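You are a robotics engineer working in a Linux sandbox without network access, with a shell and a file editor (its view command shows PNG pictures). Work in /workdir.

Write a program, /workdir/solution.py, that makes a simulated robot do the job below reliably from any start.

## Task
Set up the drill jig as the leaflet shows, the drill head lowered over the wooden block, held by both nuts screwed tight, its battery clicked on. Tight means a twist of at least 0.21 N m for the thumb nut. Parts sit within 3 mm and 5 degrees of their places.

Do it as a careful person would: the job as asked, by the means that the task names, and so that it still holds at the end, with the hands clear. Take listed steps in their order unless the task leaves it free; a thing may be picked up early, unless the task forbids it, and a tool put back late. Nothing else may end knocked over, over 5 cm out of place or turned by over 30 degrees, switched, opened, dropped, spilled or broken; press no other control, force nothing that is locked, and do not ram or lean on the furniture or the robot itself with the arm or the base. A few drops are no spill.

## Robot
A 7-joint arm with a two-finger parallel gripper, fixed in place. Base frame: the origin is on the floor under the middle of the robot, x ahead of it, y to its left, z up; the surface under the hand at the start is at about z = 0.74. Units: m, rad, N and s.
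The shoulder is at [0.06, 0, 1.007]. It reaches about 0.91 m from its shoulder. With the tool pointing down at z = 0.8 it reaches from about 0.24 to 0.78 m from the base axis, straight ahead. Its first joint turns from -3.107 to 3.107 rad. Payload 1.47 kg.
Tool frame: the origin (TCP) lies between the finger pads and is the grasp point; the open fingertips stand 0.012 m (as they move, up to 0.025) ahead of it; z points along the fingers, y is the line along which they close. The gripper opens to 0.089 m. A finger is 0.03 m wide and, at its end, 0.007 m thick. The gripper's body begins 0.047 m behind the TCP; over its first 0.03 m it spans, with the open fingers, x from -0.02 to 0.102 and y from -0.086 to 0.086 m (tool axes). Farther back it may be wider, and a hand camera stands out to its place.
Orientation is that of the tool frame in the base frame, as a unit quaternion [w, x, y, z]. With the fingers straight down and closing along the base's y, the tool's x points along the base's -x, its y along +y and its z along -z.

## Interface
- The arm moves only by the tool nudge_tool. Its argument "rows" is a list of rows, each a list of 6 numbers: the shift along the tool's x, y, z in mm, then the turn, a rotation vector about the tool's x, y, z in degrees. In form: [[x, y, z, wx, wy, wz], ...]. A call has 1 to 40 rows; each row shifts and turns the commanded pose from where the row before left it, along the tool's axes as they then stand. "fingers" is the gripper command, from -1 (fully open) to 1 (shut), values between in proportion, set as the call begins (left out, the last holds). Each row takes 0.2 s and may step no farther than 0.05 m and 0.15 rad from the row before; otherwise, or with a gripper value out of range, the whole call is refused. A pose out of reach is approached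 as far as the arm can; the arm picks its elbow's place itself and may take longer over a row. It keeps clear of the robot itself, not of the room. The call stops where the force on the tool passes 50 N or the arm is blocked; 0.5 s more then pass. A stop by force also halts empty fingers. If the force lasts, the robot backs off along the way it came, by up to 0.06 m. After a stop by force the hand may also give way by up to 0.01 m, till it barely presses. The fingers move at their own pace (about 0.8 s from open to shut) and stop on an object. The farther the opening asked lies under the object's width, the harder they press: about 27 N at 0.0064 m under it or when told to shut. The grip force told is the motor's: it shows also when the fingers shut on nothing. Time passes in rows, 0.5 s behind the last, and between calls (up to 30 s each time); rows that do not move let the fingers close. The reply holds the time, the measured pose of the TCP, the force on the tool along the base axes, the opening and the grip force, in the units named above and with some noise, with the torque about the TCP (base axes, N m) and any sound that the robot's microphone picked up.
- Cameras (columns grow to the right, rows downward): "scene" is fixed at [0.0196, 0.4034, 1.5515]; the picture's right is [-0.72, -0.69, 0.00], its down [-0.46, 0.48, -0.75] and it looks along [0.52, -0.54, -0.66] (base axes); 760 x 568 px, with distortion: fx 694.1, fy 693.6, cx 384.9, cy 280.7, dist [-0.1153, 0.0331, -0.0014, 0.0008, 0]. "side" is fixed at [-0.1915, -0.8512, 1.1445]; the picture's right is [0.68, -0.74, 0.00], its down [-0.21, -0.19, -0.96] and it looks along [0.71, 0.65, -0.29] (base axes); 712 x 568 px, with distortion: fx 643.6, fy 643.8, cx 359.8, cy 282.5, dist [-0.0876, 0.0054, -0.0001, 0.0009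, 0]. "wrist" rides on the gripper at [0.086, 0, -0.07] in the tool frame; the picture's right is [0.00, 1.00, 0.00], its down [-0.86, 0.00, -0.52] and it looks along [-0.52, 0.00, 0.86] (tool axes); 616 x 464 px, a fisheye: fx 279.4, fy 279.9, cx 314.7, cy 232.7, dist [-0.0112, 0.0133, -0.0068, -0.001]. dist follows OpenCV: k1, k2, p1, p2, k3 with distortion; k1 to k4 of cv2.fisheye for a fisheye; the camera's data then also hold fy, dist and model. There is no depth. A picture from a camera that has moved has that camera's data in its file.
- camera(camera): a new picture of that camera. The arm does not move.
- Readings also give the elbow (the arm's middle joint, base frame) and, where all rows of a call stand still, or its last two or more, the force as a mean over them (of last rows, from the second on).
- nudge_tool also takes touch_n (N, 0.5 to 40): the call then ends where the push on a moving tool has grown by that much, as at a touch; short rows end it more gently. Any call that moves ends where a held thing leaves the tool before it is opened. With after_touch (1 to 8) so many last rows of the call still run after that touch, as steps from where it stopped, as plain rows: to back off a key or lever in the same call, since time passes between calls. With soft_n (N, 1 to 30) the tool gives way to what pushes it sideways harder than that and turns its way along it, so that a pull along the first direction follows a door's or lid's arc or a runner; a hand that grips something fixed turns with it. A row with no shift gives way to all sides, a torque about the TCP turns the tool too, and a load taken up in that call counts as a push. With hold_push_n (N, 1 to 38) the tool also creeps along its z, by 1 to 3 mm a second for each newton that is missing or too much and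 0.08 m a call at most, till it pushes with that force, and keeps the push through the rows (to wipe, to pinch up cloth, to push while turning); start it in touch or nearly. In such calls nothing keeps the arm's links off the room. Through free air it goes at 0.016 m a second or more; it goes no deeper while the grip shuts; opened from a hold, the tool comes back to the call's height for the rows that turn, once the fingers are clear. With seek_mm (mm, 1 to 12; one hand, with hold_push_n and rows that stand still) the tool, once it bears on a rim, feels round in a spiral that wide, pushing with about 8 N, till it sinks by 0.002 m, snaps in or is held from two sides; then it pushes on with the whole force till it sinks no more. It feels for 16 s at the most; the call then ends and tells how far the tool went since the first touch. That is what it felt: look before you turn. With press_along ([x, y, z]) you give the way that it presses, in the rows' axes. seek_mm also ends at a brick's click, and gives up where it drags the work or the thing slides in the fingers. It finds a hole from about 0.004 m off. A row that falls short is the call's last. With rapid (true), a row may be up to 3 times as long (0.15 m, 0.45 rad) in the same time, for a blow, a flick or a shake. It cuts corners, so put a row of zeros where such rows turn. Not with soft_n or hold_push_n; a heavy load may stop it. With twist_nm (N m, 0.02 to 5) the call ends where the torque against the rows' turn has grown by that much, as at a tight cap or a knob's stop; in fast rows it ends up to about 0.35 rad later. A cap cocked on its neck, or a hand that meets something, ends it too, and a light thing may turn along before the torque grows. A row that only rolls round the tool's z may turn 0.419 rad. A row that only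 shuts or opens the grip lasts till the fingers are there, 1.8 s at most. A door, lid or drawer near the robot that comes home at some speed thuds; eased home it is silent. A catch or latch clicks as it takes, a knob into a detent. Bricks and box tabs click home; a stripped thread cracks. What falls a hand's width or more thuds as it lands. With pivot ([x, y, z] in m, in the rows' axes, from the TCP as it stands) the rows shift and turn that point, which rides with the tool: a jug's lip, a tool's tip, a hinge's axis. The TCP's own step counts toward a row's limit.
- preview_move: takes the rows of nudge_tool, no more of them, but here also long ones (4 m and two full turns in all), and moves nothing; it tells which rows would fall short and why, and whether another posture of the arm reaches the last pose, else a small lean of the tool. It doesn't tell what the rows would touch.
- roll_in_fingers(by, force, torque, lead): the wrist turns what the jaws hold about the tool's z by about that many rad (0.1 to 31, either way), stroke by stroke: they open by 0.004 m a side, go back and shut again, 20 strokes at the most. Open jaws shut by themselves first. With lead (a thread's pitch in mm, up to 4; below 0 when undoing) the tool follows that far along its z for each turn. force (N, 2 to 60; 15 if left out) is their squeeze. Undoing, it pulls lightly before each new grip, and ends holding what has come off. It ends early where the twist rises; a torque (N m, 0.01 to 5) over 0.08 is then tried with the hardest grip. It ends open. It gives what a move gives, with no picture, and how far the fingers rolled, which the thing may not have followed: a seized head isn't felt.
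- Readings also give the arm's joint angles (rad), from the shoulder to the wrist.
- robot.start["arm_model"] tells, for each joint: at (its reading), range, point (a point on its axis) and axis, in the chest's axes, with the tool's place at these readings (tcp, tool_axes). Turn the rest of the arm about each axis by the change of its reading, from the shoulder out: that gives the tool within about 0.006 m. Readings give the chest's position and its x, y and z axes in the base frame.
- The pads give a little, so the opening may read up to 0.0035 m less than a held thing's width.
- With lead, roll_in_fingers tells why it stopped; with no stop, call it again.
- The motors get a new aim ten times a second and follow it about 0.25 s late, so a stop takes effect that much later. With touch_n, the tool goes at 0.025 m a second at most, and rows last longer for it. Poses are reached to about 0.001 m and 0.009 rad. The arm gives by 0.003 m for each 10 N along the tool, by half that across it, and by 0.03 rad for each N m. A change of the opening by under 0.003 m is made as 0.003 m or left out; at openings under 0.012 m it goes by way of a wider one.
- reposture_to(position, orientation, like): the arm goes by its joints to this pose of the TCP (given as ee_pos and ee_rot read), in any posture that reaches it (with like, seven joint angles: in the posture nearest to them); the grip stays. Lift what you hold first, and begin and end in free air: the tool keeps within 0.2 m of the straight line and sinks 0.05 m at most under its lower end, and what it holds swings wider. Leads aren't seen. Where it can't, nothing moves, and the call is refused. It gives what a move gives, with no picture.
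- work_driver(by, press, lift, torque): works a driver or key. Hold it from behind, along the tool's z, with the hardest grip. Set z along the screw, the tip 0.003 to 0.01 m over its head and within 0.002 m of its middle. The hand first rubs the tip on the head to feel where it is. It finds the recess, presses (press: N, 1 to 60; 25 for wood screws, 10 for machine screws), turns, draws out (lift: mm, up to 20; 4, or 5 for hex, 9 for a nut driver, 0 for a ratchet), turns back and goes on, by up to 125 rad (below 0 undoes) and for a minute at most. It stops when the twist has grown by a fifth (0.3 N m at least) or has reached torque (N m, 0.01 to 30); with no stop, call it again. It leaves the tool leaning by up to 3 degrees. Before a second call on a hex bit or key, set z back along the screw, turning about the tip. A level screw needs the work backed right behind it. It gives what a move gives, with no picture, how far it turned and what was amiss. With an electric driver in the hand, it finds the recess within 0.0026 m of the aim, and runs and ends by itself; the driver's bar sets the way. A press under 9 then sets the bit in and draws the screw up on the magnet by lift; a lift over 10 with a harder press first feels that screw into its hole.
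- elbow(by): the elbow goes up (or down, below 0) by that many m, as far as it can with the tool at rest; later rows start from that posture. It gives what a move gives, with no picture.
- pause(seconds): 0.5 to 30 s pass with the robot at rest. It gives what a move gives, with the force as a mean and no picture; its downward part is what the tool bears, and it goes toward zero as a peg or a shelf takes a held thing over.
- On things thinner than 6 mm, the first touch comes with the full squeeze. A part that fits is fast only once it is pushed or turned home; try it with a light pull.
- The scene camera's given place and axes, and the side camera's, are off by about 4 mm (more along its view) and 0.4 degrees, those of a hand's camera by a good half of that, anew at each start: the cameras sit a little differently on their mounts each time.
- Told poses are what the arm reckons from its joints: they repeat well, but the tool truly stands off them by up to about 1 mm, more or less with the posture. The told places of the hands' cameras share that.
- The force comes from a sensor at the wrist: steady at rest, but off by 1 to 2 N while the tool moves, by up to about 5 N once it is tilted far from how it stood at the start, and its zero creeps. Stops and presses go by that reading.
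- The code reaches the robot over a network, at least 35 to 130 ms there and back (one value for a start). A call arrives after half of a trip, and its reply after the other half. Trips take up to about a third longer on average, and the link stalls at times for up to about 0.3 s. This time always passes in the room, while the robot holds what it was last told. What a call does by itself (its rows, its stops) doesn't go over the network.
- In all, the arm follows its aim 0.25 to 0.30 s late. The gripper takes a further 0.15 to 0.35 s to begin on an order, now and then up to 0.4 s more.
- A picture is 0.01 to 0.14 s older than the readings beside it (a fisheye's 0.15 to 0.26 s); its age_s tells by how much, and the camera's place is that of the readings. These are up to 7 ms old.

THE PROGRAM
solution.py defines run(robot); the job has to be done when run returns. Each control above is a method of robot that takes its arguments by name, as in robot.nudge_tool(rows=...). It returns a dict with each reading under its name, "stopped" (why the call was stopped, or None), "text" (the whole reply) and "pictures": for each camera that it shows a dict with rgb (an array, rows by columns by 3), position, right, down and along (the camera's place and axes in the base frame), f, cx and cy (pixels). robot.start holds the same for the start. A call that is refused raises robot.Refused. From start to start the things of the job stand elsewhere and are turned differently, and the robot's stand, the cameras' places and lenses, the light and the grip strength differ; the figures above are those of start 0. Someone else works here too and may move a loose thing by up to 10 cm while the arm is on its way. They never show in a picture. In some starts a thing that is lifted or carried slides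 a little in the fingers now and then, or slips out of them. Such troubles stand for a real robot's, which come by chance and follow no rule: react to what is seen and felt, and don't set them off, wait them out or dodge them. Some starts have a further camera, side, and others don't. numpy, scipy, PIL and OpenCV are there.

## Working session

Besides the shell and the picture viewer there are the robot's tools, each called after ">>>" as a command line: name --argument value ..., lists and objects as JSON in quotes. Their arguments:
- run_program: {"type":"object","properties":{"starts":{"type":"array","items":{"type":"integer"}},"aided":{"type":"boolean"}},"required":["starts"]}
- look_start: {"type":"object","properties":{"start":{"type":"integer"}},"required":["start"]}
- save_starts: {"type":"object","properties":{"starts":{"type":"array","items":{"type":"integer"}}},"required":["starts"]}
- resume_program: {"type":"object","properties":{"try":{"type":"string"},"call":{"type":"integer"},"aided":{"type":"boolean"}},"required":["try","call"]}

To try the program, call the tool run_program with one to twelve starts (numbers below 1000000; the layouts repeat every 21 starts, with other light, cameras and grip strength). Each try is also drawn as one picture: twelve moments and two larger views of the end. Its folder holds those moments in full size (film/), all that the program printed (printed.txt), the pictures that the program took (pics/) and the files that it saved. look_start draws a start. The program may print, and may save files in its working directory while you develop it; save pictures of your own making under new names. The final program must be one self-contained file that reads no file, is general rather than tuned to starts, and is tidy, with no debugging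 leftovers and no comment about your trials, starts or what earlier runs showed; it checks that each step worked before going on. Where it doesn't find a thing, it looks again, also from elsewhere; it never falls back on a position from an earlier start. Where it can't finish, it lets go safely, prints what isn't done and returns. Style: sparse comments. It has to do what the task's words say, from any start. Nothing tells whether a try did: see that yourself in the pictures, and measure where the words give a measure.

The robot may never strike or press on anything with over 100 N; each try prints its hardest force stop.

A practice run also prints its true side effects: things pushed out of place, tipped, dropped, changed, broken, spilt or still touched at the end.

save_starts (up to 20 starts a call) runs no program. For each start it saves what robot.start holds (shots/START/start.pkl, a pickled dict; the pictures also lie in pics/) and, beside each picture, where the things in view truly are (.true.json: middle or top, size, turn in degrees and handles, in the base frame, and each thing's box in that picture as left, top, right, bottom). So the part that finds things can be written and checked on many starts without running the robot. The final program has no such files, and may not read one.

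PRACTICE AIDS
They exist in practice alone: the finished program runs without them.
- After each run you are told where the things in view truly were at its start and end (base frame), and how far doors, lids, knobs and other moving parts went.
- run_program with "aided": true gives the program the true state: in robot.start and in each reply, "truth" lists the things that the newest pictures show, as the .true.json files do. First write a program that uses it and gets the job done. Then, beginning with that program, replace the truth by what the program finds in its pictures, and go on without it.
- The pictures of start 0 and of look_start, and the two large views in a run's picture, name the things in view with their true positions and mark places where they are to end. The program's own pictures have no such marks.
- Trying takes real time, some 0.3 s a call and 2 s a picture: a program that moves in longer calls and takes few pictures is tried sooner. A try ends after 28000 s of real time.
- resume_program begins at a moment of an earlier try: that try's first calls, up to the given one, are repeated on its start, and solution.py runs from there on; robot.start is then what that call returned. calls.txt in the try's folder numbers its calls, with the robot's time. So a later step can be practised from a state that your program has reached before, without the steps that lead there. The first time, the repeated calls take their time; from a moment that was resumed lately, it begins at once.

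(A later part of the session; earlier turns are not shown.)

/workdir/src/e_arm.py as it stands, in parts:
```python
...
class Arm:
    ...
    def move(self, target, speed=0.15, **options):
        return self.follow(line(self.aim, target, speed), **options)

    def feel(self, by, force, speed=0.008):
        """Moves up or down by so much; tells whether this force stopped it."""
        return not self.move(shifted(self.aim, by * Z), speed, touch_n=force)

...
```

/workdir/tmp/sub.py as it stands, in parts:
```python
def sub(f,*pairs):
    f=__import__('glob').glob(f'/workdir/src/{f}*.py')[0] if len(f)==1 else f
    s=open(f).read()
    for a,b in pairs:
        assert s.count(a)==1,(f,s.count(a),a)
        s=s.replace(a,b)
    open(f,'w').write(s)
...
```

```bash
cd /workdir && cat tmp/sub.py build.sh tmp/clean.sh && grep -n "class Grasps" -A110 src/*.py
```

```text
def sub(f,*pairs):
    f=__import__('glob').glob(f'/workdir/src/{f}*.py')[0] if len(f)==1 else f
    s=open(f).read()
    for a,b in pairs:
        assert s.count(a)==1,(f,s.count(a),a)
        s=s.replace(a,b)
    open(f,'w').write(s)
def cut(f,start,end,new):
    """replace from start marker up to (not including) end marker"""
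    f=__import__('glob').glob(f'/workdir/src/{f}*.py')[0] if len(f)==1 else f
    s=open(f).read(); assert s.count(start)==1,(f,s.count(start),start)
    a=s.index(start); b=s.index(end,a+len(start)) if end else len(s)
    open(f,'w').write(s[:a]+new+s[b:])
#!/bin/bash
cd /workdir; cat src/*.py > solution.py; cat tmp/tail.py $@ >> solution.py; python3 -m py_compile solution.py && wc -l solution.py
#!/bin/bash
cd /workdir; cat src/*.py | grep -vE '^\s*(log\(|log_world\(|log_held\(|log_count|snapshot\()' > solution.py; python3 -m py_compile solution.py && wc -l solution.py; grep -nE '\b(log|err|SC|snapshot|DEV)\b' solution.py; python3 -m pyflakes solution.py 2>/dev/null
src/e_arm.py:237:class Grasps:
src/e_arm.py-238-    """All the ways to take a kind of part, in the part's frame; a family differs only by the part's symmetry."""
src/e_arm.py-239-
src/e_arm.py-240-    def __init__(self, kind, purpose):
src/e_arm.py-241-        rows, skews = [], {"board": (4, 7, 14, 24), "washer": (7,)}.get(kind, (7, 14, 24))
src/e_arm.py-242-        for number, face in enumerate(FIT_GRIPS[kind] + GRIPS[purpose].get(kind, [])):
src/e_arm.py-243-            axis, width, makeshift = *face[:2], number >= len(FIT_GRIPS[kind])
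src/e_arm.py-244-            across = [a for a in ([X] if kind in ROUND else np.eye(3)) if not a @ axis and purpose != "fit"]
src/e_arm.py-245-            for closing in [axis] + [turn(a, s * by) @ axis for a in across for s in BOTH for by in skews]:
src/e_arm.py-246-                rows += [(G, H, width * MM, cost + makeshift) for G, H, cost in pinches(face, closing)]
src/e_arm.py-247-        spins = np.array([pose(R=turn(Z, s)) for s in range(0, 360, 10 if kind in ROUND else 180)])
src/e_arm.py-248-        G, H, widths, costs = map(np.array, zip(*rows))
src/e_arm.py-249-        self.approach, self.hold = ((spins @ poses[:, None]).reshape(-1, 4, 4) for poses in (G, H))
src/e_arm.py-250-        self.across = self.hold[:, :3, 1]
src/e_arm.py-251-        if kind in ROUND:
src/e_arm.py-252-            self.hold = np.repeat(H, len(spins), 0)
src/e_arm.py-253-        self.widths, self.costs, self.families = (np.repeat(a, len(spins)) for a in (widths, costs, np.arange(len(G))))
src/e_arm.py-254-
src/e_arm.py-255-
src/e_arm.py-256-grasps = functools.lru_cache(4)(Grasps)
src/e_arm.py-257-
src/e_arm.py-258-
src/e_arm.py-259-class Transfer:
src/e_arm.py-260-    """A way to take a thing to a goal: the grasp, the openings before and after, and the arm's postures."""
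src/e_arm.py-261-
src/e_arm.py-262-    def __init__(self, approach, hold, width, opening, q, family):
src/e_arm.py-263-        self.approach, self.hold, self.width = approach, hold, width
src/e_arm.py-264-        self.opening, self.q, self.family = opening, q, family
src/e_arm.py-265-        self.purpose = self.path = self.goal = self.goal_q = self.release = None
src/e_arm.py-266-
src/e_arm.py-267-
src/e_arm.py-268-def rising(T, height):
src/e_arm.py-269-    return [shifted(T, h * Z) for h in np.linspace(0, height, int(height / 0.012) + 2)]
src/e_arm.py-270-
src/e_arm.py-271-
src/e_arm.py-272-def batches(indices, size):
src/e_arm.py-273-    return np.array_split(indices, len(indices) // size + 1) if len(indices) else []
src/e_arm.py-274-
src/e_arm.py-275-
src/e_arm.py-276-class Planner:
src/e_arm.py-277-    def __init__(self, chain, thing, others, failed):
src/e_arm.py-278-        self.chain, self.thing, self.others, self.failed = chain, thing, others, failed
src/e_arm.py-279-
src/e_arm.py-280-    def picks(self, purpose, goals, allowed=None):
src/e_arm.py-281-        """Grasps that can be taken where the thing lies and may serve one of the goals, best first."""
src/e_arm.py-282-        options = grasps(self.thing.kind, purpose)
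src/e_arm.py-283-        T, widths = self.thing.T @ options.approach, options.widths
src/e_arm.py-284-        lean = angle(T[:, :3, 2], -Z)
src/e_arm.py-285-        tipped = np.abs(T[:, 2, 1] - options.across @ self.thing.T[2, :3])
src/e_arm.py-286-        spare = np.minimum(self.chain.spare_reach(T), self.chain.spare_reach(shifted(T, 0.04 * Z)))
src/e_arm.py-287-        usable = (lean < STEEPEST) & (tip_height(T, widths) > 0.4 * MM) & (spare > 5 * MM) & (tipped < 0.27)
src/e_arm.py-288-        if allowed:
src/e_arm.py-289-            usable &= allowed(options.hold)
src/e_arm.py-290-        lean_at_goal = np.full(len(T), 180.0)
src/e_arm.py-291-        for goal in goals[np.unique(goals[:, 2].round(3), axis=0, return_index=True)[1]]:
src/e_arm.py-292-            ends = goal @ options.hold[usable]
src/e_arm.py-293-            leans = np.where(tip_height(ends, widths[usable]) > 0, angle(ends[:, :3, 2], -Z), 180)
src/e_arm.py-294-            lean_at_goal[usable] = np.minimum(lean_at_goal[usable], leans)
src/e_arm.py-295-        usable &= lean_at_goal < STEEPEST
src/e_arm.py-296-        lean += 2 * np.maximum(lean_at_goal - 40, 0)
src/e_arm.py-297-        facing = angle(T[:, :2, 0], T[:, :2, 3] - self.chain.shoulder[:2])
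src/e_arm.py-298-        costs = options.costs + lean / 25 + 3 * tipped + (facing / 180) ** 3 * 0.3 + np.maximum(0.025 - spare, 0) * 60
src/e_arm.py-299-        for F in self.failed:
src/e_arm.py-300-            alike = np.abs(T[:, :3, 1] @ F[:3, 1]) * (T[:, :3, 2] @ F[:3, 2]).clip(0)
src/e_arm.py-301-            costs += 2 * alike ** 8 * np.exp(-norm(T[:, :3, 3] - F[:3, 3]) / 0.02)
src/e_arm.py-302-        for many in batches(np.flatnonzero(usable)[np.argsort(costs[usable])][:20000], 400):
src/e_arm.py-303-            for width in np.unique(widths[many]):
src/e_arm.py-304-                some = many[widths[many] == width]
src/e_arm.py-305-                for few in batches(some[hand_room(T[some], width, self.others, BENCH, 17) > 0], 60):
src/e_arm.py-306-                    for _, i, opening, q in sorted(self.free_picks(few, T, width), key=lambda f: f[0] + costs[f[1]]):
src/e_arm.py-307-                        yield Transfer(options.approach[i], options.hold[i], width, opening, q, options.families[i])
src/e_arm.py-308-
src/e_arm.py-309-    def free_picks(self, batch, T, width):
src/e_arm.py-310-        batch = batch[hand_room(T[batch], width, self.others, BENCH) > 0]
src/e_arm.py-311-        for slack in np.minimum(np.array([16, 28, 40, 10, 6]) * MM, OPEN - width):
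src/e_arm.py-312-            if not len(batch):
src/e_arm.py-313-                break
src/e_arm.py-314-            closing = [slack, *np.arange(slack - 8 * MM, 7 * MM, -8 * MM)]
src/e_arm.py-315-            spare, *passing = (hand_room(T[batch], width + left, self.others) for left in closing)
src/e_arm.py-316-            fits = (np.min([spare, *passing], 0) > 0) & (hand_room(T[batch], width + slack, [], BENCH) > 0)
src/e_arm.py-317-            fits &= hand_room(T[batch], width + slack, [self.thing]) > 1.5 * MM
src/e_arm.py-318-            if fits.any():
src/e_arm.py-319-                q, reached = postures(self.chain, T[batch[fits]], self.others)
src/e_arm.py-320-                extra = awkwardness(self.chain, q) + np.maximum(1 - spare[fits] / 0.006, 0) + max(0.016 - slack, 0) * 60
src/e_arm.py-321-                yield from ((e, i, width + slack, a) for e, i, a, ok in zip(extra, batch[fits], q, reached) if ok)
src/e_arm.py-322-            batch = batch[~fits]
src/e_arm.py-323-
src/e_arm.py-324-    @functools.cached_property
src/e_arm.py-325-    def nips(self):
src/e_arm.py-326-        """Shallow grasps for a thing that is barely in reach or hemmed in, best first."""
src/e_arm.py-327-        faces = FIT_GRIPS[self.thing.kind] + GRIPS["fetch"].get(self.thing.kind, [])
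src/e_arm.py-328-        searches = [self.nip(*choice) for choice in itertools.product(faces, (0, 180), (-25, 25), (-0.5, 0.5))]
src/e_arm.py-329-        for rounds, keep in ((5, 6), (7, 3), (16, 3)):
src/e_arm.py-330-            found = sorted(((*list(itertools.islice(s, rounds))[-1], s) for s in searches), key=lambda f: -f[0])[:keep]
src/e_arm.py-331-            searches = [search for _, _, search in found]
src/e_arm.py-332-        return [way for margin, way, _ in found if margin > 0]
src/e_arm.py-333-
src/e_arm.py-334-    def nip(self, face, roll, aside, swivel):
src/e_arm.py-335-        """Ever better grasps on these faces, each with the smallest of its margins (mm)."""
src/e_arm.py-336-        thing, chain, (axis, width, _, _, worth) = self.thing, self.chain, face
src/e_arm.py-337-        middle, points, _ = face_points(face)
src/e_arm.py-338-        opening, tip = (width + 22) * MM, fingertip(width * MM) / MM
src/e_arm.py-339-        rng = np.random.default_rng(len(self.failed))
src/e_arm.py-340-        mean = np.array([heading(thing.p - chain.shoulder) + aside, 0, -42, 0, 0, -tip, swivel])
src/e_arm.py-341-        scatter = np.diag([15, 10, 15, 10, 3, 6, 0.4]) ** 2
src/e_arm.py-342-        while True:
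src/e_arm.py-343-            tries = rng.multivariate_normal(mean, scatter, 300)
src/e_arm.py-344-            R = thing.T[:3, :3].T @ Rotation.from_euler("ZXY", tries[:, :3], degrees=True).as_matrix() @ DOWN @ turn(Z, roll)
src/e_arm.py-345-            G = np.tile(np.eye(4), (len(R), 1, 1))
src/e_arm.py-346-            G[:, :3, :3], G[:, :3, 3] = R, (middle + (R @ tries[:, 3:6, None])[..., 0]) * MM
src/e_arm.py-347-            T = thing.T @ G
```

```bash
cd /workdir && sed -n 1,236p src/e_arm.py
```

```text
# ---------------------------------------------------------------- the arm

STILL = [0] * 6
DOWN = np.diag([1.0, -1, -1])


def line(A, B, speed=0.15, rate=35):
    """The poses from A to B, one for each row, at this speed (m/s) and rate (degrees/s)."""
    distance, degrees = gap(A, B)
    count = int(max(distance / speed, degrees / rate) / 0.2) + 1
    return [blend(A, B, s) for s in np.linspace(0, 1, count + 1)[1:]]


class Arm:
    """The robot's controls. T is the measured pose; aim is the commanded one, from which rows count."""

    def __init__(self, robot):
        self.robot, self.chain = robot, Chain(robot.start)
        self.note(robot.start)
        self.aim, self.opening = self.T, OPEN
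        self.lens = Lens(robot.start["pictures"]["wrist"], self.T)

    def note(self, reply):
        self.reply, self.stopped = reply, reply.get("stopped") or ""
        self.T = pose(reply["ee_pos"], Rotation.from_quat(np.roll(reply["ee_rot"], -1)).as_matrix())
        self.q, self.width = np.array(reply["joint angles"]), reply["width"]
        self.touched = "as much as was asked" in self.stopped

    def call(self, control, **arguments):
        try:
            self.note(getattr(self.robot, control)(**arguments))
        except self.robot.Refused as refusal:
            raise Trouble(f"the robot refused a move: {refusal}") from None
        if self.stopped:
            self.aim = self.T

    def follow(self, poses, **options):
        """Goes through the poses, one to a row; tells whether it got to the last without a touch."""
        for start in range(0, len(poses), 40):
            way = [self.aim] + poses[start:start + 40]
            steps = [inv(a) @ b for a, b in zip(way, way[1:])]
            rows = [[*(s[:3, 3] / MM), *np.degrees(rotvec(s[:3, :3]))] for s in steps]
            self.call("nudge_tool", rows=np.round(rows, 4).tolist(), **options)
            if self.touched:
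                passed = [blend(a, b, s) for a, b in zip(way, way[1:]) for s in np.linspace(0, 1, 9)]
                self.aim = min(passed, key=lambda T: norm(T[:3, 3] - self.T[:3, 3]))
                return False
            if self.stopped:
                raise Trouble(self.stopped.split(";")[0])
            if "out of reach" in self.reply["text"] and gap(self.T, way[-1])[0] > 3 * MM:
                self.swing_to(self.T, self.q)
                raise Trouble("the arm fell short of its aim")
            self.aim = way[-1]
        return True

    def move(self, target, speed=0.15, **options):
        return self.follow(line(self.aim, target, speed), **options)

    def feel(self, by, force, speed=0.008):
        """Moves up or down by so much; tells whether this force stopped it."""
        return not self.move(shifted(self.aim, by * Z), speed, touch_n=force)

    def seek(self):
        self.call("nudge_tool", rows=[STILL] * 4, hold_push_n=8, seek_mm=4, press_along=(-self.T[2, :3]).tolist())
        self.aim = self.T

    def swing_to(self, target, q, splits=3):
        """Goes by the joints to this posture, in shorter legs if the robot finds no way."""
        quaternion = np.roll(Rotation.from_matrix(target[:3, :3]).as_quat(), 1)
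        try:
            self.call("reposture_to", position=target[:3, 3].tolist(), orientation=quaternion.tolist(), like=q.tolist())
        except Trouble:
            if not splits:
                raise
            halfway = (self.q + q) / 2
            self.swing_to(self.chain.forward(halfway[None])[0][0], halfway, splits - 1)
            self.swing_to(target, q, splits - 1)
        if self.stopped:
            raise Trouble(self.stopped.split(";")[0])
        self.aim = target

    def set_opening(self, width):
        if width != self.opening:
            self.call("nudge_tool", rows=[STILL] * 2, fingers=float(np.clip(1 - 2 * width / OPEN, -1, 1)))
            self.opening = width

    def roll(self, by, **options):
        """Turns what stands between the fingers; gives how far they rolled."""
        self.call("roll_in_fingers", by=float(by), **options)
        self.aim, self.opening = self.T, self.width
        return self.reply["fingers rolled"]

    def rest(self):
        """Waits a moment; gives the upward force on the tool."""
        self.call("pause", seconds=0.5)
        return self.reply.get("mean force", self.reply["ft_force"])[2]

    def look(self):
        self.rest()
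        picture = self.robot.camera(camera="wrist")["pictures"]["wrist"]
        return View(self.lens, picture, self.T[:3, 3], self.width)


# ---------------------------------------------------------------- room to move

@functools.cache
def hand_points(width_mm):
    """Test points on the hand, and the room that each needs."""
    parts = [(apply(T, piece.skin(pitch * MM)), need * MM) for piece, T, pitch, need in hand_pieces(width_mm * MM)]
    return np.vstack([p for p, _ in parts]), np.hstack([np.full(len(p), need) for p, need in parts])


def carried(poses, points):
    return points @ poses[:, :3, :3].transpose(0, 2, 1) + poses[:, None, :3, 3]


def room(points, need, things, floor=-np.inf, far=0.03):
    """For each row of points, the least room to spare."""
    spare = np.minimum((points[..., 2] - floor - need).min(1), far)
    low, high = points.min(1), points.max(1)
    reach = far + np.max(need)
    for thing in things:
        near = norm(np.clip(thing.p, low, high) - thing.p) < thing.shape.radius + reach
        if near.any():
            spare[near] = np.minimum(spare[near], (thing.distance(points[near], reach) - need).min(1))
    return spare


def hand_room(poses, width, things, floor=-np.inf, stride=1):
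    points, need = hand_points(round(width / MM))
    return room(carried(np.array(poses), points[::stride]), need[::stride], things, floor)


def tip_height(T, width):
    """How high the lowest corner of the fingertips is over the bench."""
    x, y, z, height = T[:, 2].T
    return height + z * fingertip(width) - np.abs(x) * 15.5 * MM - np.abs(y) * (width / 2 + 7 * MM) - BENCH


def part_room(poses, shape, things, floor=-np.inf):
    return room(carried(np.array(poses), shape.skin[::2]), 0, things, floor)


# The forearm as balls: how far back from the wrist joint, how far aside along that joint's axis, radius (mm).
FOREARM = np.array([(0, 20, 44), (0, -20, 44), (0, -62, 46), (30, -60, 40), (60, -58, 40), (85, -45, 42), (110, -30, 43),
                    (60, 0, 42), (135, 0, 48), (165, 0, 48), (200, 0, 48), (240, 0, 52), (290, 0, 90)]) * MM


def link_room(chain, q, things):
    _, joints, axes = chain.forward(q)
    balls = joints[:, None, 5] - FOREARM[:, :1] * axes[:, None, 4] + FOREARM[:, 1:2] * axes[:, None, 5]
    return room(balls, FOREARM[:, 2] + 4 * MM, things, BENCH)


def postures(chain, T, things):
    """Joint angles for rows of tool poses, with the elbow swung aside if it must be, and which of them will do."""
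    q, reached = chain.solve(T)
    free = link_room(chain, q, things) > 0
    for swivel, roll in itertools.product((0.4, -0.4, 0.9, -0.9), (0, 1, -1)):
        blocked = np.flatnonzero(reached & ~free)
        if not len(blocked):
            break
        other, fine = chain.solve(T[blocked], chain.upright_seed(T[blocked], swivel, roll))
        q[blocked], free[blocked] = other, fine & (link_room(chain, other, things) > 0)
    return q, reached & free


def awkwardness(chain, q):
    """Grows as joints near their ends and as the arm stretches out or swings its elbow aside."""
    slack = np.minimum(q - chain.low, chain.high - q).min(1)
    stretch = np.maximum(0.9 - q[:, 3], 0) * 2 + np.maximum(0.3 - np.abs(q[:, 5]), 0)
    return np.maximum(0.6 - slack, 0) * 2 + stretch + np.abs(q[:, 2])


# ---------------------------------------------------------------- grasps

# Faces to pinch: closing axis, width, their span across that axis and along z, the depth worth having (mm).
FIT_GRIPS = {
    "pin": [(Y, 14, (0, 0), (-12, 20), 20)],
    "sleeve": [(Y, 21.6, (0, 0), (19, 49.5), 22)],
    "washer": [(Y, 23, (0, 0), (-2.5, 2.5), 4.6)],
    "nut": [(Y, 29.6, (0, 0), (-2.4, 8), 10.4)],
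    "board": [(Y, 50, (-16, 16), (-6, 6), 11)],
    "block": [(Y, 50, (-16, 16), (-9, 9), 15)],
    "battery": [(Y, 42, (-19, 19), (-17, 17), 22), (X, 40, (-20, 20), (-17, 17), 22)],
    "head": [(X, 50, (-23, 23), (11, 67), 36)],
}
# Further faces, good only for setting a part down elsewhere, and for sliding the heavy head along the bench.
GRIPS = {
    "fit": {},
    "fetch": {"board": [(Y, 50, (s * 18, s * 50), (-6, 6), 11) for s in BOTH],
              "block": [(Y, 50, (s * 18, s * 50), (-9, 9), 15) for s in BOTH],
              "sleeve": [(Y, 21.6, (0, 0), (-15, 15), 22)]},
    "slide": {"head": [(X, 28, (0, 0), (-20, -7), 20), (X, 18, (0, 0), (-36, -20), 20)]
              + [(Z, 18, (x - 14, x + 14), (-15, 15), 22) for x in (-78, -50, 50, 78)]},
}
STEEPEST = 68
SLIDING = (0.025, 12)
DICE = np.random.default_rng(0)


def face_points(face):
    """The middle between the two faces, points on each as counted from there, and how many make an ample grip."""
    axis, width, across, along, worth = face
    flat = lattice((min(across), along[0]), (max(across), along[1]), worth / 14).reshape(-1, 2)
    ample = np.sum((flat[:, 1] > along[1] - worth - 0.01) & (np.abs(flat[:, 0] - np.mean(across)) < 14.5))
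    points = flat @ np.array([X, Y] if axis[2] else [np.cross(axis, Z), Z]) + 2 * axis[2] * Z
    return points.mean(0), np.array([points - points.mean(0) + s * width / 2 * axis for s in BOTH]), ample


def pinches(face, closing):
    """Tool poses that pinch the faces along this closing line, each with the pose once they lie flat, and its cost."""
    axis, width, _, _, worth = face
    middle, points, ample = face_points(face)
    upward = Y if axis[2] else Z
    askew = angle(axis, closing)
    pitches = np.arange(-180, 180, 7.5)
    for pitch in pitches if askew else np.union1d(pitches, [-25, -20, -12, -10, -5, 5, 10, 12, 20, 25]):
        z = turn(axis, pitch) @ -upward
        square = np.stack([np.cross(axis, z), axis, z], 1)
        R = swing(axis, closing) @ square
        x, _, ahead = np.moveaxis(points @ R, -1, 0)
        for aside in (0, -6, 6, -11, 11):
            on_pad = np.abs(x - aside) < 14.5
            nearest = np.where(on_pad, ahead, 99).min(1).max()
            for share in (0.4, 0.55, 0.7, 0.82, 0.92, 1.0, 1.15, 1.3, 1.5):
                depth = nearest + worth * share
                held = np.sum(on_pad & (ahead < depth) & (ahead > depth - 40), 1).min() / ample
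                if held > 0.3:
                    tcp = np.array([aside * MM, 0, depth * MM - fingertip(width * MM)])
                    cost = 3 * abs(1 - held) + abs(aside) / 10 + abs(share - 1.1) / 3 + askew / 10
                    yield pose(middle * MM + R @ tcp, R), pose(middle * MM + square @ tcp, square), cost
```

```bash
cd /workdir && cat src/h_job.py
```

```text
# ---------------------------------------------------------------- the job

THREAD_PITCH, NUT_TRAVEL = 1.25 * MM, 7.5 * MM
# Twists (N m) to tighten to; the lower ones are for fingers that slip before the first is reached.
TWISTS = (0.33, 0.3, 0.26)
SHOVES = ("push", "drag")


def first(ways):
    return next(filter(None, ways), None)


def handy_rests(thing):
    """The turns in which to set a part down; one that lies upside down is righted by two quarter turns."""
    if thing.kind == "head":
        return [ON_SIDE, ON_SIDE.T]
    return [ON_END, ON_END.T] if thing.T[2, 2] < -0.5 else [UP]


class Job(Workplace):
    def __init__(self, robot):
        super().__init__(robot)
        self.seats = leaflet_steps()
        self.home, self.failed_grasps, self.cleared = self.arm.T, [], []

    def planner(self, thing):
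        return Planner(self.chain, thing, self.besides(thing), self.failed_grasps)

    def free_goals(self, thing, rests, lifted=0.0):
        """Sets of poses in which the part would lie handy on free bench, the best spot first."""
        spots, clearance = self.bare
        for other in self.besides(thing):
            clearance = np.minimum(clearance, other.distance(spots, 0.3) - 0.3 * other.shape.high[2])
        reach = norm(spots[:, :2] - self.chain.shoulder[:2])
        worth = np.minimum(clearance, thing.shape.radius + 0.06) - np.abs(reach - 0.42) / 3 - norm(spots - thing.p) / 12
        for _ in range(3):
            spot = spots[np.argmax(worth)]
            worth = np.where(norm(spots - spot) < 0.08, -1, worth)
            yield np.array([pose(spot + (height_of_middle(thing.kind, R) + lifted) * Z, turn(Z, yaw) @ R)
                            for R in rests for yaw in range(0, 360, 15)])

    def plan_handier(self, planner):
        """A transfer to a place and pose from which the planner's part is easier to take."""
        thing = planner.thing
        choices = [(handy_rests(thing), 0)]

        def way_to(purpose):
            if purpose in SHOVES:
                return planner.shove(purpose)
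            return first(planner.carry(purpose, list(self.free_goals(thing, *choice)), 0.06) for choice in choices)

        if thing.kind == "head":
            return way_to("fetch") or planner.slide()
        if thing.T[2, 2] < 0.5:
            as_it_lies = [ON_END, ON_END.T] if thing.rolls else [level(thing.kind, thing.T)[:3, :3]]
            choices += [(handy_rests(thing), 8 * MM), (as_it_lies, 0)]
        far = norm(thing.p[:2] - self.chain.shoulder[:2]) > 0.7
        return first(map(way_to, ("fetch", "nip", *SHOVES) if far else ("fetch", *SHOVES, "nip")))

    def plan(self, thing, seat):
        """What to move next and how: the part to its seat or to a handier place, or else a neighbour out of its way."""
        def way_among(others):
            planner = Planner(self.chain, thing, others, self.failed_grasps)
            return planner.carry("fit", seat.goals(self.jig), seat.entry + 0.02, seat.allows) or self.plan_handier(planner)

        way = way_among(self.besides(thing))
        if way:
            return thing, way
        apart = {other: other.distance(apply(thing.T, thing.shape.skin), 0.2).min() for other in self.loose()}
        neighbours = [other for other in sorted(apart, key=apart.get) if other is not thing and apart[other] < 0.15]
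        if neighbours and way_among([other for other in self.besides(thing) if other not in neighbours]):
            for other in sorted(neighbours, key=self.cleared.count):
                way = self.inspect(other) and self.plan_handier(self.planner(other))
                if way:
                    self.cleared.append(other)
                    return other, way
        raise Trouble(f"there is no way to take hold of the {thing.kind}")

    def holding(self):
        return self.held and self.arm.width > self.way.width - 5 * MM

    def approach(self, thing, way):
        """Brings the fingers down to the thing, after a last look that it is still there; gives their pose."""
        arm = self.arm
        self.failed_grasps.append(thing.T @ way.approach)
        self.travel(shifted(thing.T @ way.approach, 0.03 * Z), way.q)
        view = arm.look()
        self.recheck([view], thing.p)
        was = thing.T
        align(thing, [view], self.besides(thing), stiffness((2, 2, 0.2), (0.2, 0.2, 3)))
        log("pick", thing.kind, way.purpose, "lean %.0f pitch %.0f askew %.0f" % (angle((was @ way.approach)[:3, 2], -Z), angle(way.hold[:3, 2], -Z), gap(way.hold, way.approach)[1]), twist(was, thing.T) * SC, "err", err(thing))
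        if thing not in self.things or gap(was, thing.T)[0] > 3 * MM:
            raise Trouble(f"the {thing.kind} has moved")
        T = thing.T @ way.approach
        arm.set_opening(way.opening)
        high, low = shifted(T, (arm.aim[2, 3] - T[2, 3] - 5 * MM) * Z), shifted(T, 4 * MM * Z)
        arm.follow([high] + line(high, low, 0.025) + line(low, T, 0.008), touch_n=5)
        if gap(arm.T, T)[0] > 2.5 * MM:
            raise Trouble(f"the fingers met something on their way to the {thing.kind}")
        return T

    def pick(self, thing, way):
        arm, T = self.arm, self.approach(thing, way)
        arm.set_opening(0)
        log("  width", arm.width / MM, arm.reply["ft_force"], twist(T, arm.T) * SC)
        if not way.width - 4 * MM < arm.width < (way.width + 4 * MM if way.purpose == "fit" else way.opening - 3 * MM):
            arm.set_opening(way.opening)
            raise Trouble(f"the fingers missed the {thing.kind}")
        self.failed_grasps.pop()
        self.things.remove(thing)
        self.held, self.way = thing, way
        way.hold = way.hold @ pose((inv(T) @ arm.T)[:3, 3] * [1, 0, 1])
        # The battery is nearly square, and the fingers tell its sides apart better than the camera.
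        if thing.kind == "battery" and way.purpose == "fit" and (arm.width > 41 * MM) != (way.width > 41 * MM):
            log("  QUARTER")
            way.hold, way.width = pose(R=turn(Z, 90)) @ way.hold, arm.width

    def check_hold(self):
        """Looks whether the part has slid in the fingers, and corrects the hold; tells whether it has."""
        arm, thing, way = self.arm, self.held, self.way
        view = arm.look()
        if not self.holding():
            raise Trouble(f"the {thing.kind} slipped out of the fingers")
        thing.T = arm.T @ inv(way.hold)
        seen = fit_in_hand(thing, view, self.things)
        log_held(self, thing)
        if seen is None:
            return False
        log("  SLID", thing.kind, twist(thing.T, seen) * SC, "prior err", err(thing), "err", err(Thing(thing.kind, seen)))
        thing.T, way.hold = seen, inv(seen) @ arm.T
        return True

    def descend(self, target, slow_at):
        """Lowers the hand toward the pose until it gets there or touches; gives the height that is left."""
        arm = self.arm
        height, poses = arm.aim[2, 3] - target[2, 3], []
        while height > 0:
            height -= (1.6 if np.abs(height - np.array(slow_at)).min() < 6 * MM else 5) * MM
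            poses.append(shifted(target, max(height, 0) * Z))
        arm.follow(poses, touch_n=3.5)
        log("  down", arm.touched, twist(target, arm.T) * SC, arm.reply["ft_force"])
        return arm.T[2, 3] - target[2, 3]

    def insert(self, seat):
        """Lowers the held part into its seat, feeling its way where it catches; tells whether it got there."""
        arm, way = self.arm, self.way
        target = middle = way.goal @ way.hold
        entry = seat.entry_over(self.jig, way.goal)
        taps, caught, seeks = [], np.inf, 2
        while True:
            height = self.descend(target, (0, entry, entry - 0.026))
            if height < seat.slack:
                return True
            if caught - height > 3 * MM:
                caught, middle, taps = height, target, list(seat.taps)
            if taps:
                target = shifted(middle, self.jig.T[:3, :2] @ taps.pop(0) * MM)
                arm.follow([shifted(arm.aim, 3 * MM * Z), shifted(target, (height + 3 * MM) * Z)])
                continue
            if not seeks:
                return False
            seeks -= 1
            arm.seek()
            log("  SEEK", arm.stopped[:60], twist(target, arm.T) * SC)
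            target = shifted(target, (arm.T[:3, 3] - target[:3, 3]) * [1, 1, 0])

    def aim_at(self, goal_sets, lift):
        if not any(self.planner(self.held).place(self.way, goals, lift, 1.2 * MM) for goals in goal_sets):
            raise Trouble(f"the {self.held.kind} sits too badly in the fingers")

    def hover(self, seat):
        """Carries the part to just over where it meets the jig, aiming anew if it has slid."""
        way, lift = self.way, seat.entry + 0.02
        self.aim_at(seat.goals(self.jig), lift)
        for _ in range(4):
            goal = way.goal
            self.travel(shifted(goal @ way.hold, (seat.entry_over(self.jig, goal) + 0.015) * Z), way.goal_q)
            if self.check_hold():
                self.aim_at([goal[None], *seat.goals(self.jig)], lift)
            if np.allclose(goal, way.goal):
                self.arm.move(shifted(goal @ way.hold, (seat.entry_over(self.jig, goal) + 0.015) * Z), 0.08)
                return
        raise Trouble(f"the {seat.kind} keeps sliding in the fingers")

    def let_go(self):
        self.held.T = self.arm.T @ inv(self.way.hold)
        self.held.T = resting(self.held)
        self.things.append(self.held)
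        self.held = None
        self.arm.set_opening(self.way.release)
        self.rise()

    def set_down(self):
        way = self.way
        self.travel(shifted(way.goal @ way.hold, 0.03 * Z), way.goal_q)
        self.descend(shifted(way.goal @ way.hold, -0.02 * Z), (0.02,))
        self.let_go()

    def put_in(self, seat):
        for _ in range(3):
            self.hover(seat)
            hanging = self.arm.rest()
            if self.insert(seat) and (seat.kind != "battery" or self.click(hanging)):
                self.let_go()
                return
        raise Trouble(f"the {seat.kind} would not go in")

    def click(self, hanging):
        """Pushes the battery home; tells whether it then withstands a light pull."""
        arm = self.arm
        start = arm.aim
        for force in (26, 32):
            if not arm.feel(-0.03, force):
                arm.move(start, 0.03)
            log("  press", arm.touched, twist(self.way.goal @ self.way.hold, arm.T) * SC, arm.reply["ft_force"])
            home = arm.T
            for by in np.arange(1, 9) * MM:
                arm.move(shifted(home, by * Z))
                pull, risen = hanging - arm.rest(), arm.T[2, 3] - home[2, 3]
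                log("  pull", by / MM, risen / MM, hanging, pull)
                if pull > 2 or risen > 2 * MM:
                    break
            arm.move(home)
            if pull > 2:
                return True
        return False

    def shove(self, thing, way):
        arm, T = self.arm, self.approach(thing, way)
        path = way.path
        if way.purpose == "drag":
            if not arm.feel(-8 * MM, 3):
                raise Trouble(f"the fingers missed the {thing.kind}")
            path = [shifted(P, (arm.aim[2, 3] - P[2, 3] - 1.2 * MM) * Z) for P in [T] * 3 + path]
        arm.follow(path, touch_n=9)
        log("  shoved", (arm.T - T)[:3, 3] / MM, arm.touched)
        thing.T = shifted(thing.T, ((arm.T @ inv(way.hold))[:3, 3] - thing.p) * [1, 1, 0])

    def carry_out(self, thing, way, seat):
        arm = self.arm
        if way.purpose in SHOVES:
            self.shove(thing, way)
            return
        self.pick(thing, way)
        if way.purpose == "slide":
            arm.follow(way.path, touch_n=15)
            self.let_go()
        elif arm.feel(0.02, 18, 0.025):
            self.let_go()
            raise Trouble(f"the {thing.kind} is stuck")
        elif way.purpose == "fit":
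            self.put_in(seat)
        else:
            self.set_down()

    def is_seated(self, thing, seat, height=0.0):
        """Looks whether the part sits this high over its seat; if it does not, it is left where it is seen."""
        T, others = shifted(self.jig.T @ seat.T, height * Z), self.besides(thing)
        for second_look in (False, True):
            views = self.look_round(T[:3, 3], T[2, 3] - BENCH + 0.17, 0.1, (0, 180)) if second_look else [self.arm.look()]
            fits = []
            for by in np.arange(-height, min(seat.entry, 0.04) + 4 * MM, 3.75 * MM):
                seen = Thing(thing.kind, shifted(T, by * Z))
                score = align(seen, views, others, stiffness((0.7, 0.7, 2), 2), (2, 1.5, 1, 0.7))
                fits.append((score + colour_match(seen, views, others) + 0.12 * (gap(seen.T, T)[0] < 2.5 * MM), seen.T))
            score, thing.T = max(fits, key=lambda fit: fit[0])
            log("  seated", score, twist(T, thing.T) * SC, "-true", err(Thing(thing.kind, T)), np.array([f[0] for f in fits]))
            if score > 0.8 and gap(thing.T, T)[0] < 2.5 * MM:
                thing.T = T
                return True
        return False

    def screw(self, seat, left):
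        """Runs the nut down what is left of its thread until it is tight."""
        arm = self.arm
        home = (self.jig.T @ seat.T)[:3, 3]
        low = home + (fingertip(0.03) - 2 * MM) * Z
        for torque in TWISTS:
            arm.set_opening(0.04)
            self.travel(pose(low + left * Z, self.jig.T[:3, :3] @ DOWN))
            to_roll = 2 * np.pi * (left / THREAD_PITCH + 1)
            for _ in range(5):
                arm.move(pose(low + left * Z, swing(arm.aim[:3, 2], -Z) @ arm.aim[:3, :3]), 0.025, touch_n=6)
                rolled = arm.roll(min(to_roll, 25), torque=torque, lead=THREAD_PITCH / MM)
                left, to_roll = max(left - rolled / (2 * np.pi) * THREAD_PITCH, 0), to_roll - rolled
                log("  roll", rolled, (arm.T[:3, 3] - low) / MM, arm.reply["torque"])
                if arm.stopped or to_roll < 0.5:
                    break
            tight = "rose to the torque" in arm.stopped
            self.rise()
            if self.is_seated(seat.thing, seat) and tight:
                return
            left = np.clip(seat.thing.p[2] - home[2], 0, NUT_TRAVEL)
        raise Trouble("a nut would not screw tight")

    def free_hand(self):
        """After a mishap: sets down what is still held, and forgets what has dropped; gives the spot where it did."""
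        arm, spot = self.arm, None
        if self.held:
            arm.rest()
            if self.holding():
                self.rise()
                choices = itertools.product([handy_rests(self.held), [(arm.T @ inv(self.way.hold))[:3, :3]]], (0, 0.015))
                self.aim_at([goals for choice in choices for goals in self.free_goals(self.held, *choice)], 0.04)
                self.set_down()
            else:
                self.held, spot = None, arm.T[:3, 3]
        self.rise()
        arm.set_opening(OPEN)
        return spot

    def fit(self, seat):
        spot, troubles = None, [f"the {seat.kind} would not stay in its place"]
        for _ in range(14):
            try:
                dropped = self.free_hand()
                if dropped is not None or not self.loose([seat.kind]):
                    self.seek_lost(seat.kind, spot if dropped is None else dropped)
                if not self.loose([seat.kind]):
                    raise Trouble(f"no {seat.kind} is to be seen")
                thing = min(self.loose([seat.kind]), key=lambda t: norm(t.p - self.chain.shoulder))
                spot = thing.p
                if not self.inspect(thing):
                    continue
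                thing, way = self.plan(thing, seat)
                self.carry_out(thing, way, seat)
                spot = thing.p
                if way.purpose == "fit" and self.is_seated(thing, seat, NUT_TRAVEL * (seat.kind == "nut")):
                    thing.fitted, seat.thing = True, thing
                    return
            except Trouble as trouble:
                log("TROUBLE", trouble)
                snapshot(self)
                print(f"Setback: {trouble}.")
                troubles.append(str(trouble))
                if troubles.count(troubles[-1]) == 5:
                    break
        raise Trouble(troubles[-1])

    def work(self):
        self.survey()
        nuts = [seat for seat in self.seats if seat.kind == "nut"]
        for seat in self.seats:
            self.fit(seat)
            if seat in nuts:
                self.screw(seat, NUT_TRAVEL)
            if seat is nuts[-1]:
                for nut in nuts:
                    self.screw(nut, 0)
            seat.done = True

    def withdraw(self):
        try:
            self.free_hand()
        except Trouble:
            if self.held:
                self.arm.feel(BENCH - self.arm.T[2, 3], 4, 0.025)
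                self.let_go()
        self.travel(self.home)


def run(robot):
    job = Job(robot)
    for stage in (job.work, job.withdraw):
        try:
            stage()
        except Exception as trouble:
            print(f"Stopped: {trouble}.")
    undone = [seat.kind for seat in job.seats if not seat.done]
    print("Not done: " + ", ".join(undone) + "." if undone else "The drill jig is set up.")
```

```bash
cd /workdir && cp -r src tmp/src_036pre && cat > tmp/e1.py <<'EOF'
exec(open('/workdir/tmp/sub.py').read())
sub('h',("""        start = arm.aim
        for force in (26, 32):
            if not arm.feel(-0.03, force):
                arm.move(start, 0.03)
""","""        for force in (26, 32):
            if not arm.feel(-0.03, force):
                arm.move(arm.T, 0.03)
"""))
EOF
grep -n "press\|pull" runs/035_start122/log.txt | head -40; cat tmp/ksim.py; cat tmp/ka.txt | cut -c1-260
```

```text
109:455/83/1132s   press True [-2.79 -0.23 -0.11  0.04 -0.29  0.  ] [0.5, -0.8, 1.0]
110:457/83/1134s   pull 1.0 1.3 -0.85 -0.46
111:459/83/1135s   pull 2.0 2.1 -0.85 -0.04
114:462/83/1142s   press False [-3.39  0.27 -0.11  0.2   0.21 -0.13] [-0.3, -0.3, -0.7]
115:464/83/1144s   pull 1.0 0.4 -0.85 0.49
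116:466/83/1146s   pull 2.0 1.6 -0.85 0.33
117:468/83/1148s   pull 3.0 2.8 -0.85 0.32
122:477/84/1161s   press True [ 0.11 -0.78 -8.02 -0.   -0.01 -0.09] [0.1, -0.3, 0.8]
123:479/84/1162s   pull 1.0 0.0 -0.58 1.89
124:481/84/1164s   pull 2.0 0.0 -0.58 5.01
"""kinematic dry run of the planning layer"""
from dev import *
OUT=[]
def log(*a):
    if a[0]=='pick': OUT.append(a[1][:3]+{'fit':'','fetch':'F','slide':'S','nip':'N','push':'P','drag':'D'}[a[2]]+':'+'/'.join(re.findall(r'\d+',a[3])).replace('0/0/0','-'))
    if a[0]=='TROUBLE':
        OUT.append('<%s>'%a[1])
        if os.environ.get('RAISE'): raise a[1]
err=snapshot=lambda t:None
align=lambda *a,**k:1
colour_match=lambda *a:1
fit_in_hand=log_held=lambda *a:None
class KArm:
    def __init__(s,st):
        s.chain=Chain(st); s.T=s.aim=tool_of(st); s.q=np.array(st['joint angles']); s.width=OPEN; s.lens=Lens(st['pictures']['wrist'],s.T); s.reply={'ft_force':0,'fingers rolled':0}; s.touched=False; s.stopped='rose to the torque'
    def follow(s,P,**k):
        for T in P[2::3]+P[-1:]:
            q,ok=s.chain.solve(T[None],s.q)
            if not ok[0]: raise Trouble('short')
            if abs(q[0]-s.q).max()>.5: OUT.append('JUMP%s%s'%(s.q.round(1),q[0].round(1)))
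            s.q=q[0]; s.T=s.aim=T
        return True
    move=Arm.move; feel=Arm.feel
    def swing_to(s,T,q): s.T=s.aim=T; s.q=q
    def set_opening(s,w): s.width=w or s.job.last.width
    def look(s): return None
    def rest(s): pass
    def call(s,*a,**k): pass
Arm=KArm
import dev
vars(dev).update({k:globals()[k] for k in 'Arm log err snapshot align colour_match fit_in_hand log_held'.split()})
class KJob(Job):
    def recheck(s,*a): pass
    def click(s,*a): return True
    def is_seated(s,*a,**k): return True
    def inspect(s,thing): thing.T=resting(thing); s.look_round(thing.p, thing.p[2] - BENCH + 0.19, 0.07, (100, -100)); return [1]
    def shove(s,thing,way): OUT.append('DRAG'+thing.kind); thing.T=way.path[-1]@inv(way.hold)
    def pick(s,thing,way):
        s.last=way
        if way.purpose!='fit': OUT.append('[sp%.0f l%.0f %s]'%(s.chain.spare_reach((thing.T@way.approach)[None])[0]*1e3,link_room(s.chain,way.q[None],s.things)[0]*1e3,way.q.round(1)))
        if way.purpose!='fit': IMS.append(cam.label(topview(s.things,thing.p,.25,330,(thing.T@way.approach,way.opening)),'%s %s'%(s.name,way.purpose)))
        super().pick(thing,way)
IMS=[]
def dry(s,W,only=None):
    st=pickle.load(open(f'/workdir/shots/{s}/start.pkl','rb')); j=KJob(st); j.arm.job=j; j.name=s; j.things+=W; j.jig=W[0]
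    g=lattice((.2,-.8,.74),(.95,.55,.74),.01).reshape(-1,3); j.bare=g,np.min([g[:,0]-.19,g[:,1]+.81,.56-g[:,1]],0)
    OUT.clear(); j.look_everywhere(False)
    for seat in j.seats:
        t0=time.time()
        if only and seat.kind not in only:
            t=j.loose([seat.kind])[0]; t.T=j.jig.T@seat.T; t.fitted=True; seat.thing=t; continue
        try: j.fit(seat)
        except Trouble as e:
            if os.environ.get('RAISE'): raise
            OUT[-7:]=['FAIL']; t=j.held or j.loose([seat.kind])[0]
            if j.held: j.things.append(t); j.held=None
            t.T=j.jig.T@seat.T; t.fitted=True; seat.thing=t; j.arm.swing_to(tool_of(st),np.array(st['joint angles']))
        if time.time()-t0>12: OUT.append('(%.0fs)'%(time.time()-t0))
    print(s,*[o for o in OUT if not o.endswith(':-') and o[3:]!=':10/10/0'],flush=True)
if __name__=='__main__':
    for s in map(int,sys.argv[1:]): dry(s,best_world(s),os.environ.get('ONLY'))
    if IMS: cam.sheet(IMS,4,'/workdir/tmp/k%s.png'%sys.argv[1])
0 pin:0/0/90 pin:0/0/50 boa:8/8/0 blo:15/15/0 sle:0/0/80 sle:0/0/70 hea:30/60/0 was:0/0/130 was:0/0/160 nut:0/0/120 nut:0/0/20
1 pin:0/0/80 pin:0/0/80 boa:8/8/0 blo:15/15/0 sle:0/0/90 sle:0/0/80 hea:38/38/0 was:1/38/80 was:10/38/80 nut:0/0/140 nut:15/15/150 [sp5 l2 [-0.6  1.4 -0.2  0.6  0.3  0.6 -2.9]] batN:34/34/0
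2 pin:0/0/150 pin:0/0/20 [sp18 l30 [0.3 1.1 0.  0.9 0.  1.  1.5]] boaF:7/0/7 boa:8/8/0 blo:15/15/0 sle:0/0/80 sle:0/0/70 hea:23/23/0 was:0/0/110 was:0/0/130 nut:0/0/110 nut:0/0/70
3 pin:0/0/120 pin:0/0/180 boa:8/8/0 blo:15/15/0 sle:0/0/70 sle:0/0/70 [sp48 l30 [-0.6  1.   0.   1.2  0.   0.9 -0.3]] heaS:8/97/0 [sp44 l30 [-0.9  1.  -0.   1.1 -0.   1.  -0.5]] heaF:0/90/0 hea:45/45/0 JUMP[-0.2  0.1  0.   2.3  1.7  0.2 -1.8][-0.2 -0.1  0.   2
4 pin:0/0/180 pin:32/45/90 boa:8/8/0 blo:15/15/0 sle:0/0/70 sle:0/0/60 [sp21 l30 [-0.6  1.2 -0.   0.9 -0.1  0.3  0.2]] heaS:38/90/0 hea:30/60/0 was:0/0/120 was:3/23/80 nut:0/0/80 nut:0/0/30
5 pin:0/0/50 pin:0/0/10 boa:8/8/0 blo:15/15/0 sle:0/0/90 sle:0/0/80 hea:53/38/0 was:0/0/140 was:15/15/130 nut:0/0/120 nut:30/30/70 bat:15/15/0
6 pin:0/0/50 pin:0/0/80 boa:8/8/0 blo:15/15/0 sle:0/0/70 sle:0/0/60 [sp9 l30 [-0.4  1.2 -0.   0.7 -0.   1.1 -1.6]] heaF:7/90/7 hea:45/45/0 JUMP[-0.  -0.1 -0.1  2.5  1.9  0.1 -2. ][-0.1 -0.3 -0.1  2.6  0.9  0.1 -1. ] was:0/0/120 was:0/0/110 nut:0/0/80 nut:0/0/1
7 pin:0/0/140 pin:0/0/20 boa:8/8/0 blo:15/15/0 sle:0/0/80 sle:0/0/70 hea:68/23/0 was:1/38/90 was:0/0/110 nut:0/0/170 [sp5 l30 [-1.1  1.6  1.   0.6 -0.1  0.3 -0.8]] nutN:59/59/0 nut:0/0/50
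8 pin:0/0/40 pin:0/0/100 boa:8/8/0 blo:15/15/0 sle:0/0/70 sle:0/0/70 was:0/0/130 was:0/0/130 nut:0/0/30 nut:0/0/10 bat:23/23/0
9 pin:0/0/60 pin:15/15/160 boa:8/8/0 [sp30 l30 [0.1 1.1 0.  1.  0.  0.9 1.4]] bloF:7/0/7 blo:15/15/0 sle:0/0/80 sle:0/0/70 hea:59/23/0 was:3/30/90 was:8/8/150 nut:0/0/10 [sp8 l30 [-0.9  1.4  0.1  0.6  1.   0.6 -1.4]] batF:53/53/24
10 pin:0/0/110 pin:0/0/100 [sp32 l30 [ 0.1  1.   0.   1.   0.   1.1 -0.7]] boaF:0/0/14 boa:8/8/0 blo:15/15/0 sle:0/0/70 sle:0/0/60 [sp41 l30 [-0.1  1.   0.   1.1  0.2  0.8 -0.8]] heaF:16/105/0 hea:45/45/0 JUMP[-0.3  0.  -0.1  2.3 -1.8 -0.3  1.6][-0.3  0.  -0.1
11 pin:0/0/70 pin:0/0/130 boa:8/8/0 blo:15/15/0 sle:0/0/70 sle:0/0/60 [sp40 l30 [-0.4  1.  -0.   1.1 -0.3  0.9  1.1]] heaF:15/105/0 hea:45/45/0 JUMP[-0.  -0.1 -0.1  2.5  1.9  0.1 -2. ][-0.1 -0.3 -0.1  2.6  0.9  0.1 -1. ] was:0/0/120 was:0/0/150 nut:0/0/110 nut
12 pin:0/0/80 pin:0/0/60 [sp24 l11 [-0.3  1.2  0.   0.9  0.6  0.8 -1.4]] boaF:30/30/14 boa:8/8/0 blo:15/15/0 sle:0/0/70 sle:0/0/70 hea:30/60/0 was:0/0/120 was:0/0/150 nut:0/0/180 nut:0/0/140 bat:23/23/0
13 pin:0/0/160 pin:8/8/50 boa:8/8/0 blo:15/15/0 sle:0/0/90 sle:0/0/80 hea:38/38/0 was:4/38/90 was:8/8/180 nut:0/0/30 nut:30/30/10 bat:23/23/0
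14 pin:0/0/120 pin:0/0/160 boa:8/8/0 blo:15/15/0 sle:0/0/80 sle:0/0/70 [sp44 l30 [-0.6  1.   0.   1.1  0.   0.9 -0.1]] heaS:8/90/0 hea:38/53/0 was:0/0/80 was:1/38/90 nut:0/0/10 [sp7 l30 [-0.8  1.4  0.3  0.6 -0.9  0.6  0.8]] nutN:40/40/0 nut:0/0/40 bat:8/8/0
15 pin:0/0/30 boa:8/8/0 blo:15/15/0 sle:0/0/70 sle:0/0/70 [sp6 l30 [-0.9  1.4  0.   0.6  1.   1.  -1.8]] heaF:53/38/7 hea:45/45/0 JUMP[-0.2  0.1  0.   2.3  1.7  0.2 -1.8][-0.3 -0.1  0.   2.4  1.1  0.2 -1.2] was:0/0/180 was:1/38/80 nut:19/30/80 nut:8/8/110 bat:
16 pin:0/0/70 pin:0/0/110 boa:8/8/0 blo:15/15/0 sle:0/0/80 sle:0/0/70 hea:15/15/0 was:2/38/90 was:0/0/160 nut:0/0/60 nut:0/0/30
17 pin:0/0/90 pin:0/0/40 boa:8/8/0 blo:15/15/0 sle:0/0/80 sle:0/0/70 [sp25 l30 [-0.6  1.2  0.   1.   0.2  0.5 -0.4]] heaS:30/120/0 [sp22 l30 [-0.4  1.1  0.   0.9  0.   1.1 -1.1]] heaF:0/90/0 hea:45/45/0 was:0/0/170 was:0/0/140 nut:0/0/60 nut:0/0/140 bat:8/8/0
18 pin:0/0/90 pin:0/0/40 boa:8/8/0 blo:15/15/0 sle:0/0/80 sle:0/0/80 hea:30/30/0 was:0/0/130 was:8/8/130 nut:0/0/60 nut:8/8/100 [sp6 l3 [-0.9  1.5  0.9  0.6 -1.2  0.8 -2.5]] batN:33/33/0
19 pin:0/0/70 pin:0/0/100 boa:8/8/0 blo:15/15/0 sle:0/0/80 sle:0/0/70 hea:15/15/0 was:0/0/130 was:0/0/150 nut:0/0/110 nut:0/0/180
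20 pin:0/0/130 pin:8/8/20 boa:8/8/0 blo:15/15/0 sle:0/0/80 sle:8/8/70 hea:46/38/0 was:0/0/150 was:0/0/150 nut:0/8/160 nut:15/15/70
```

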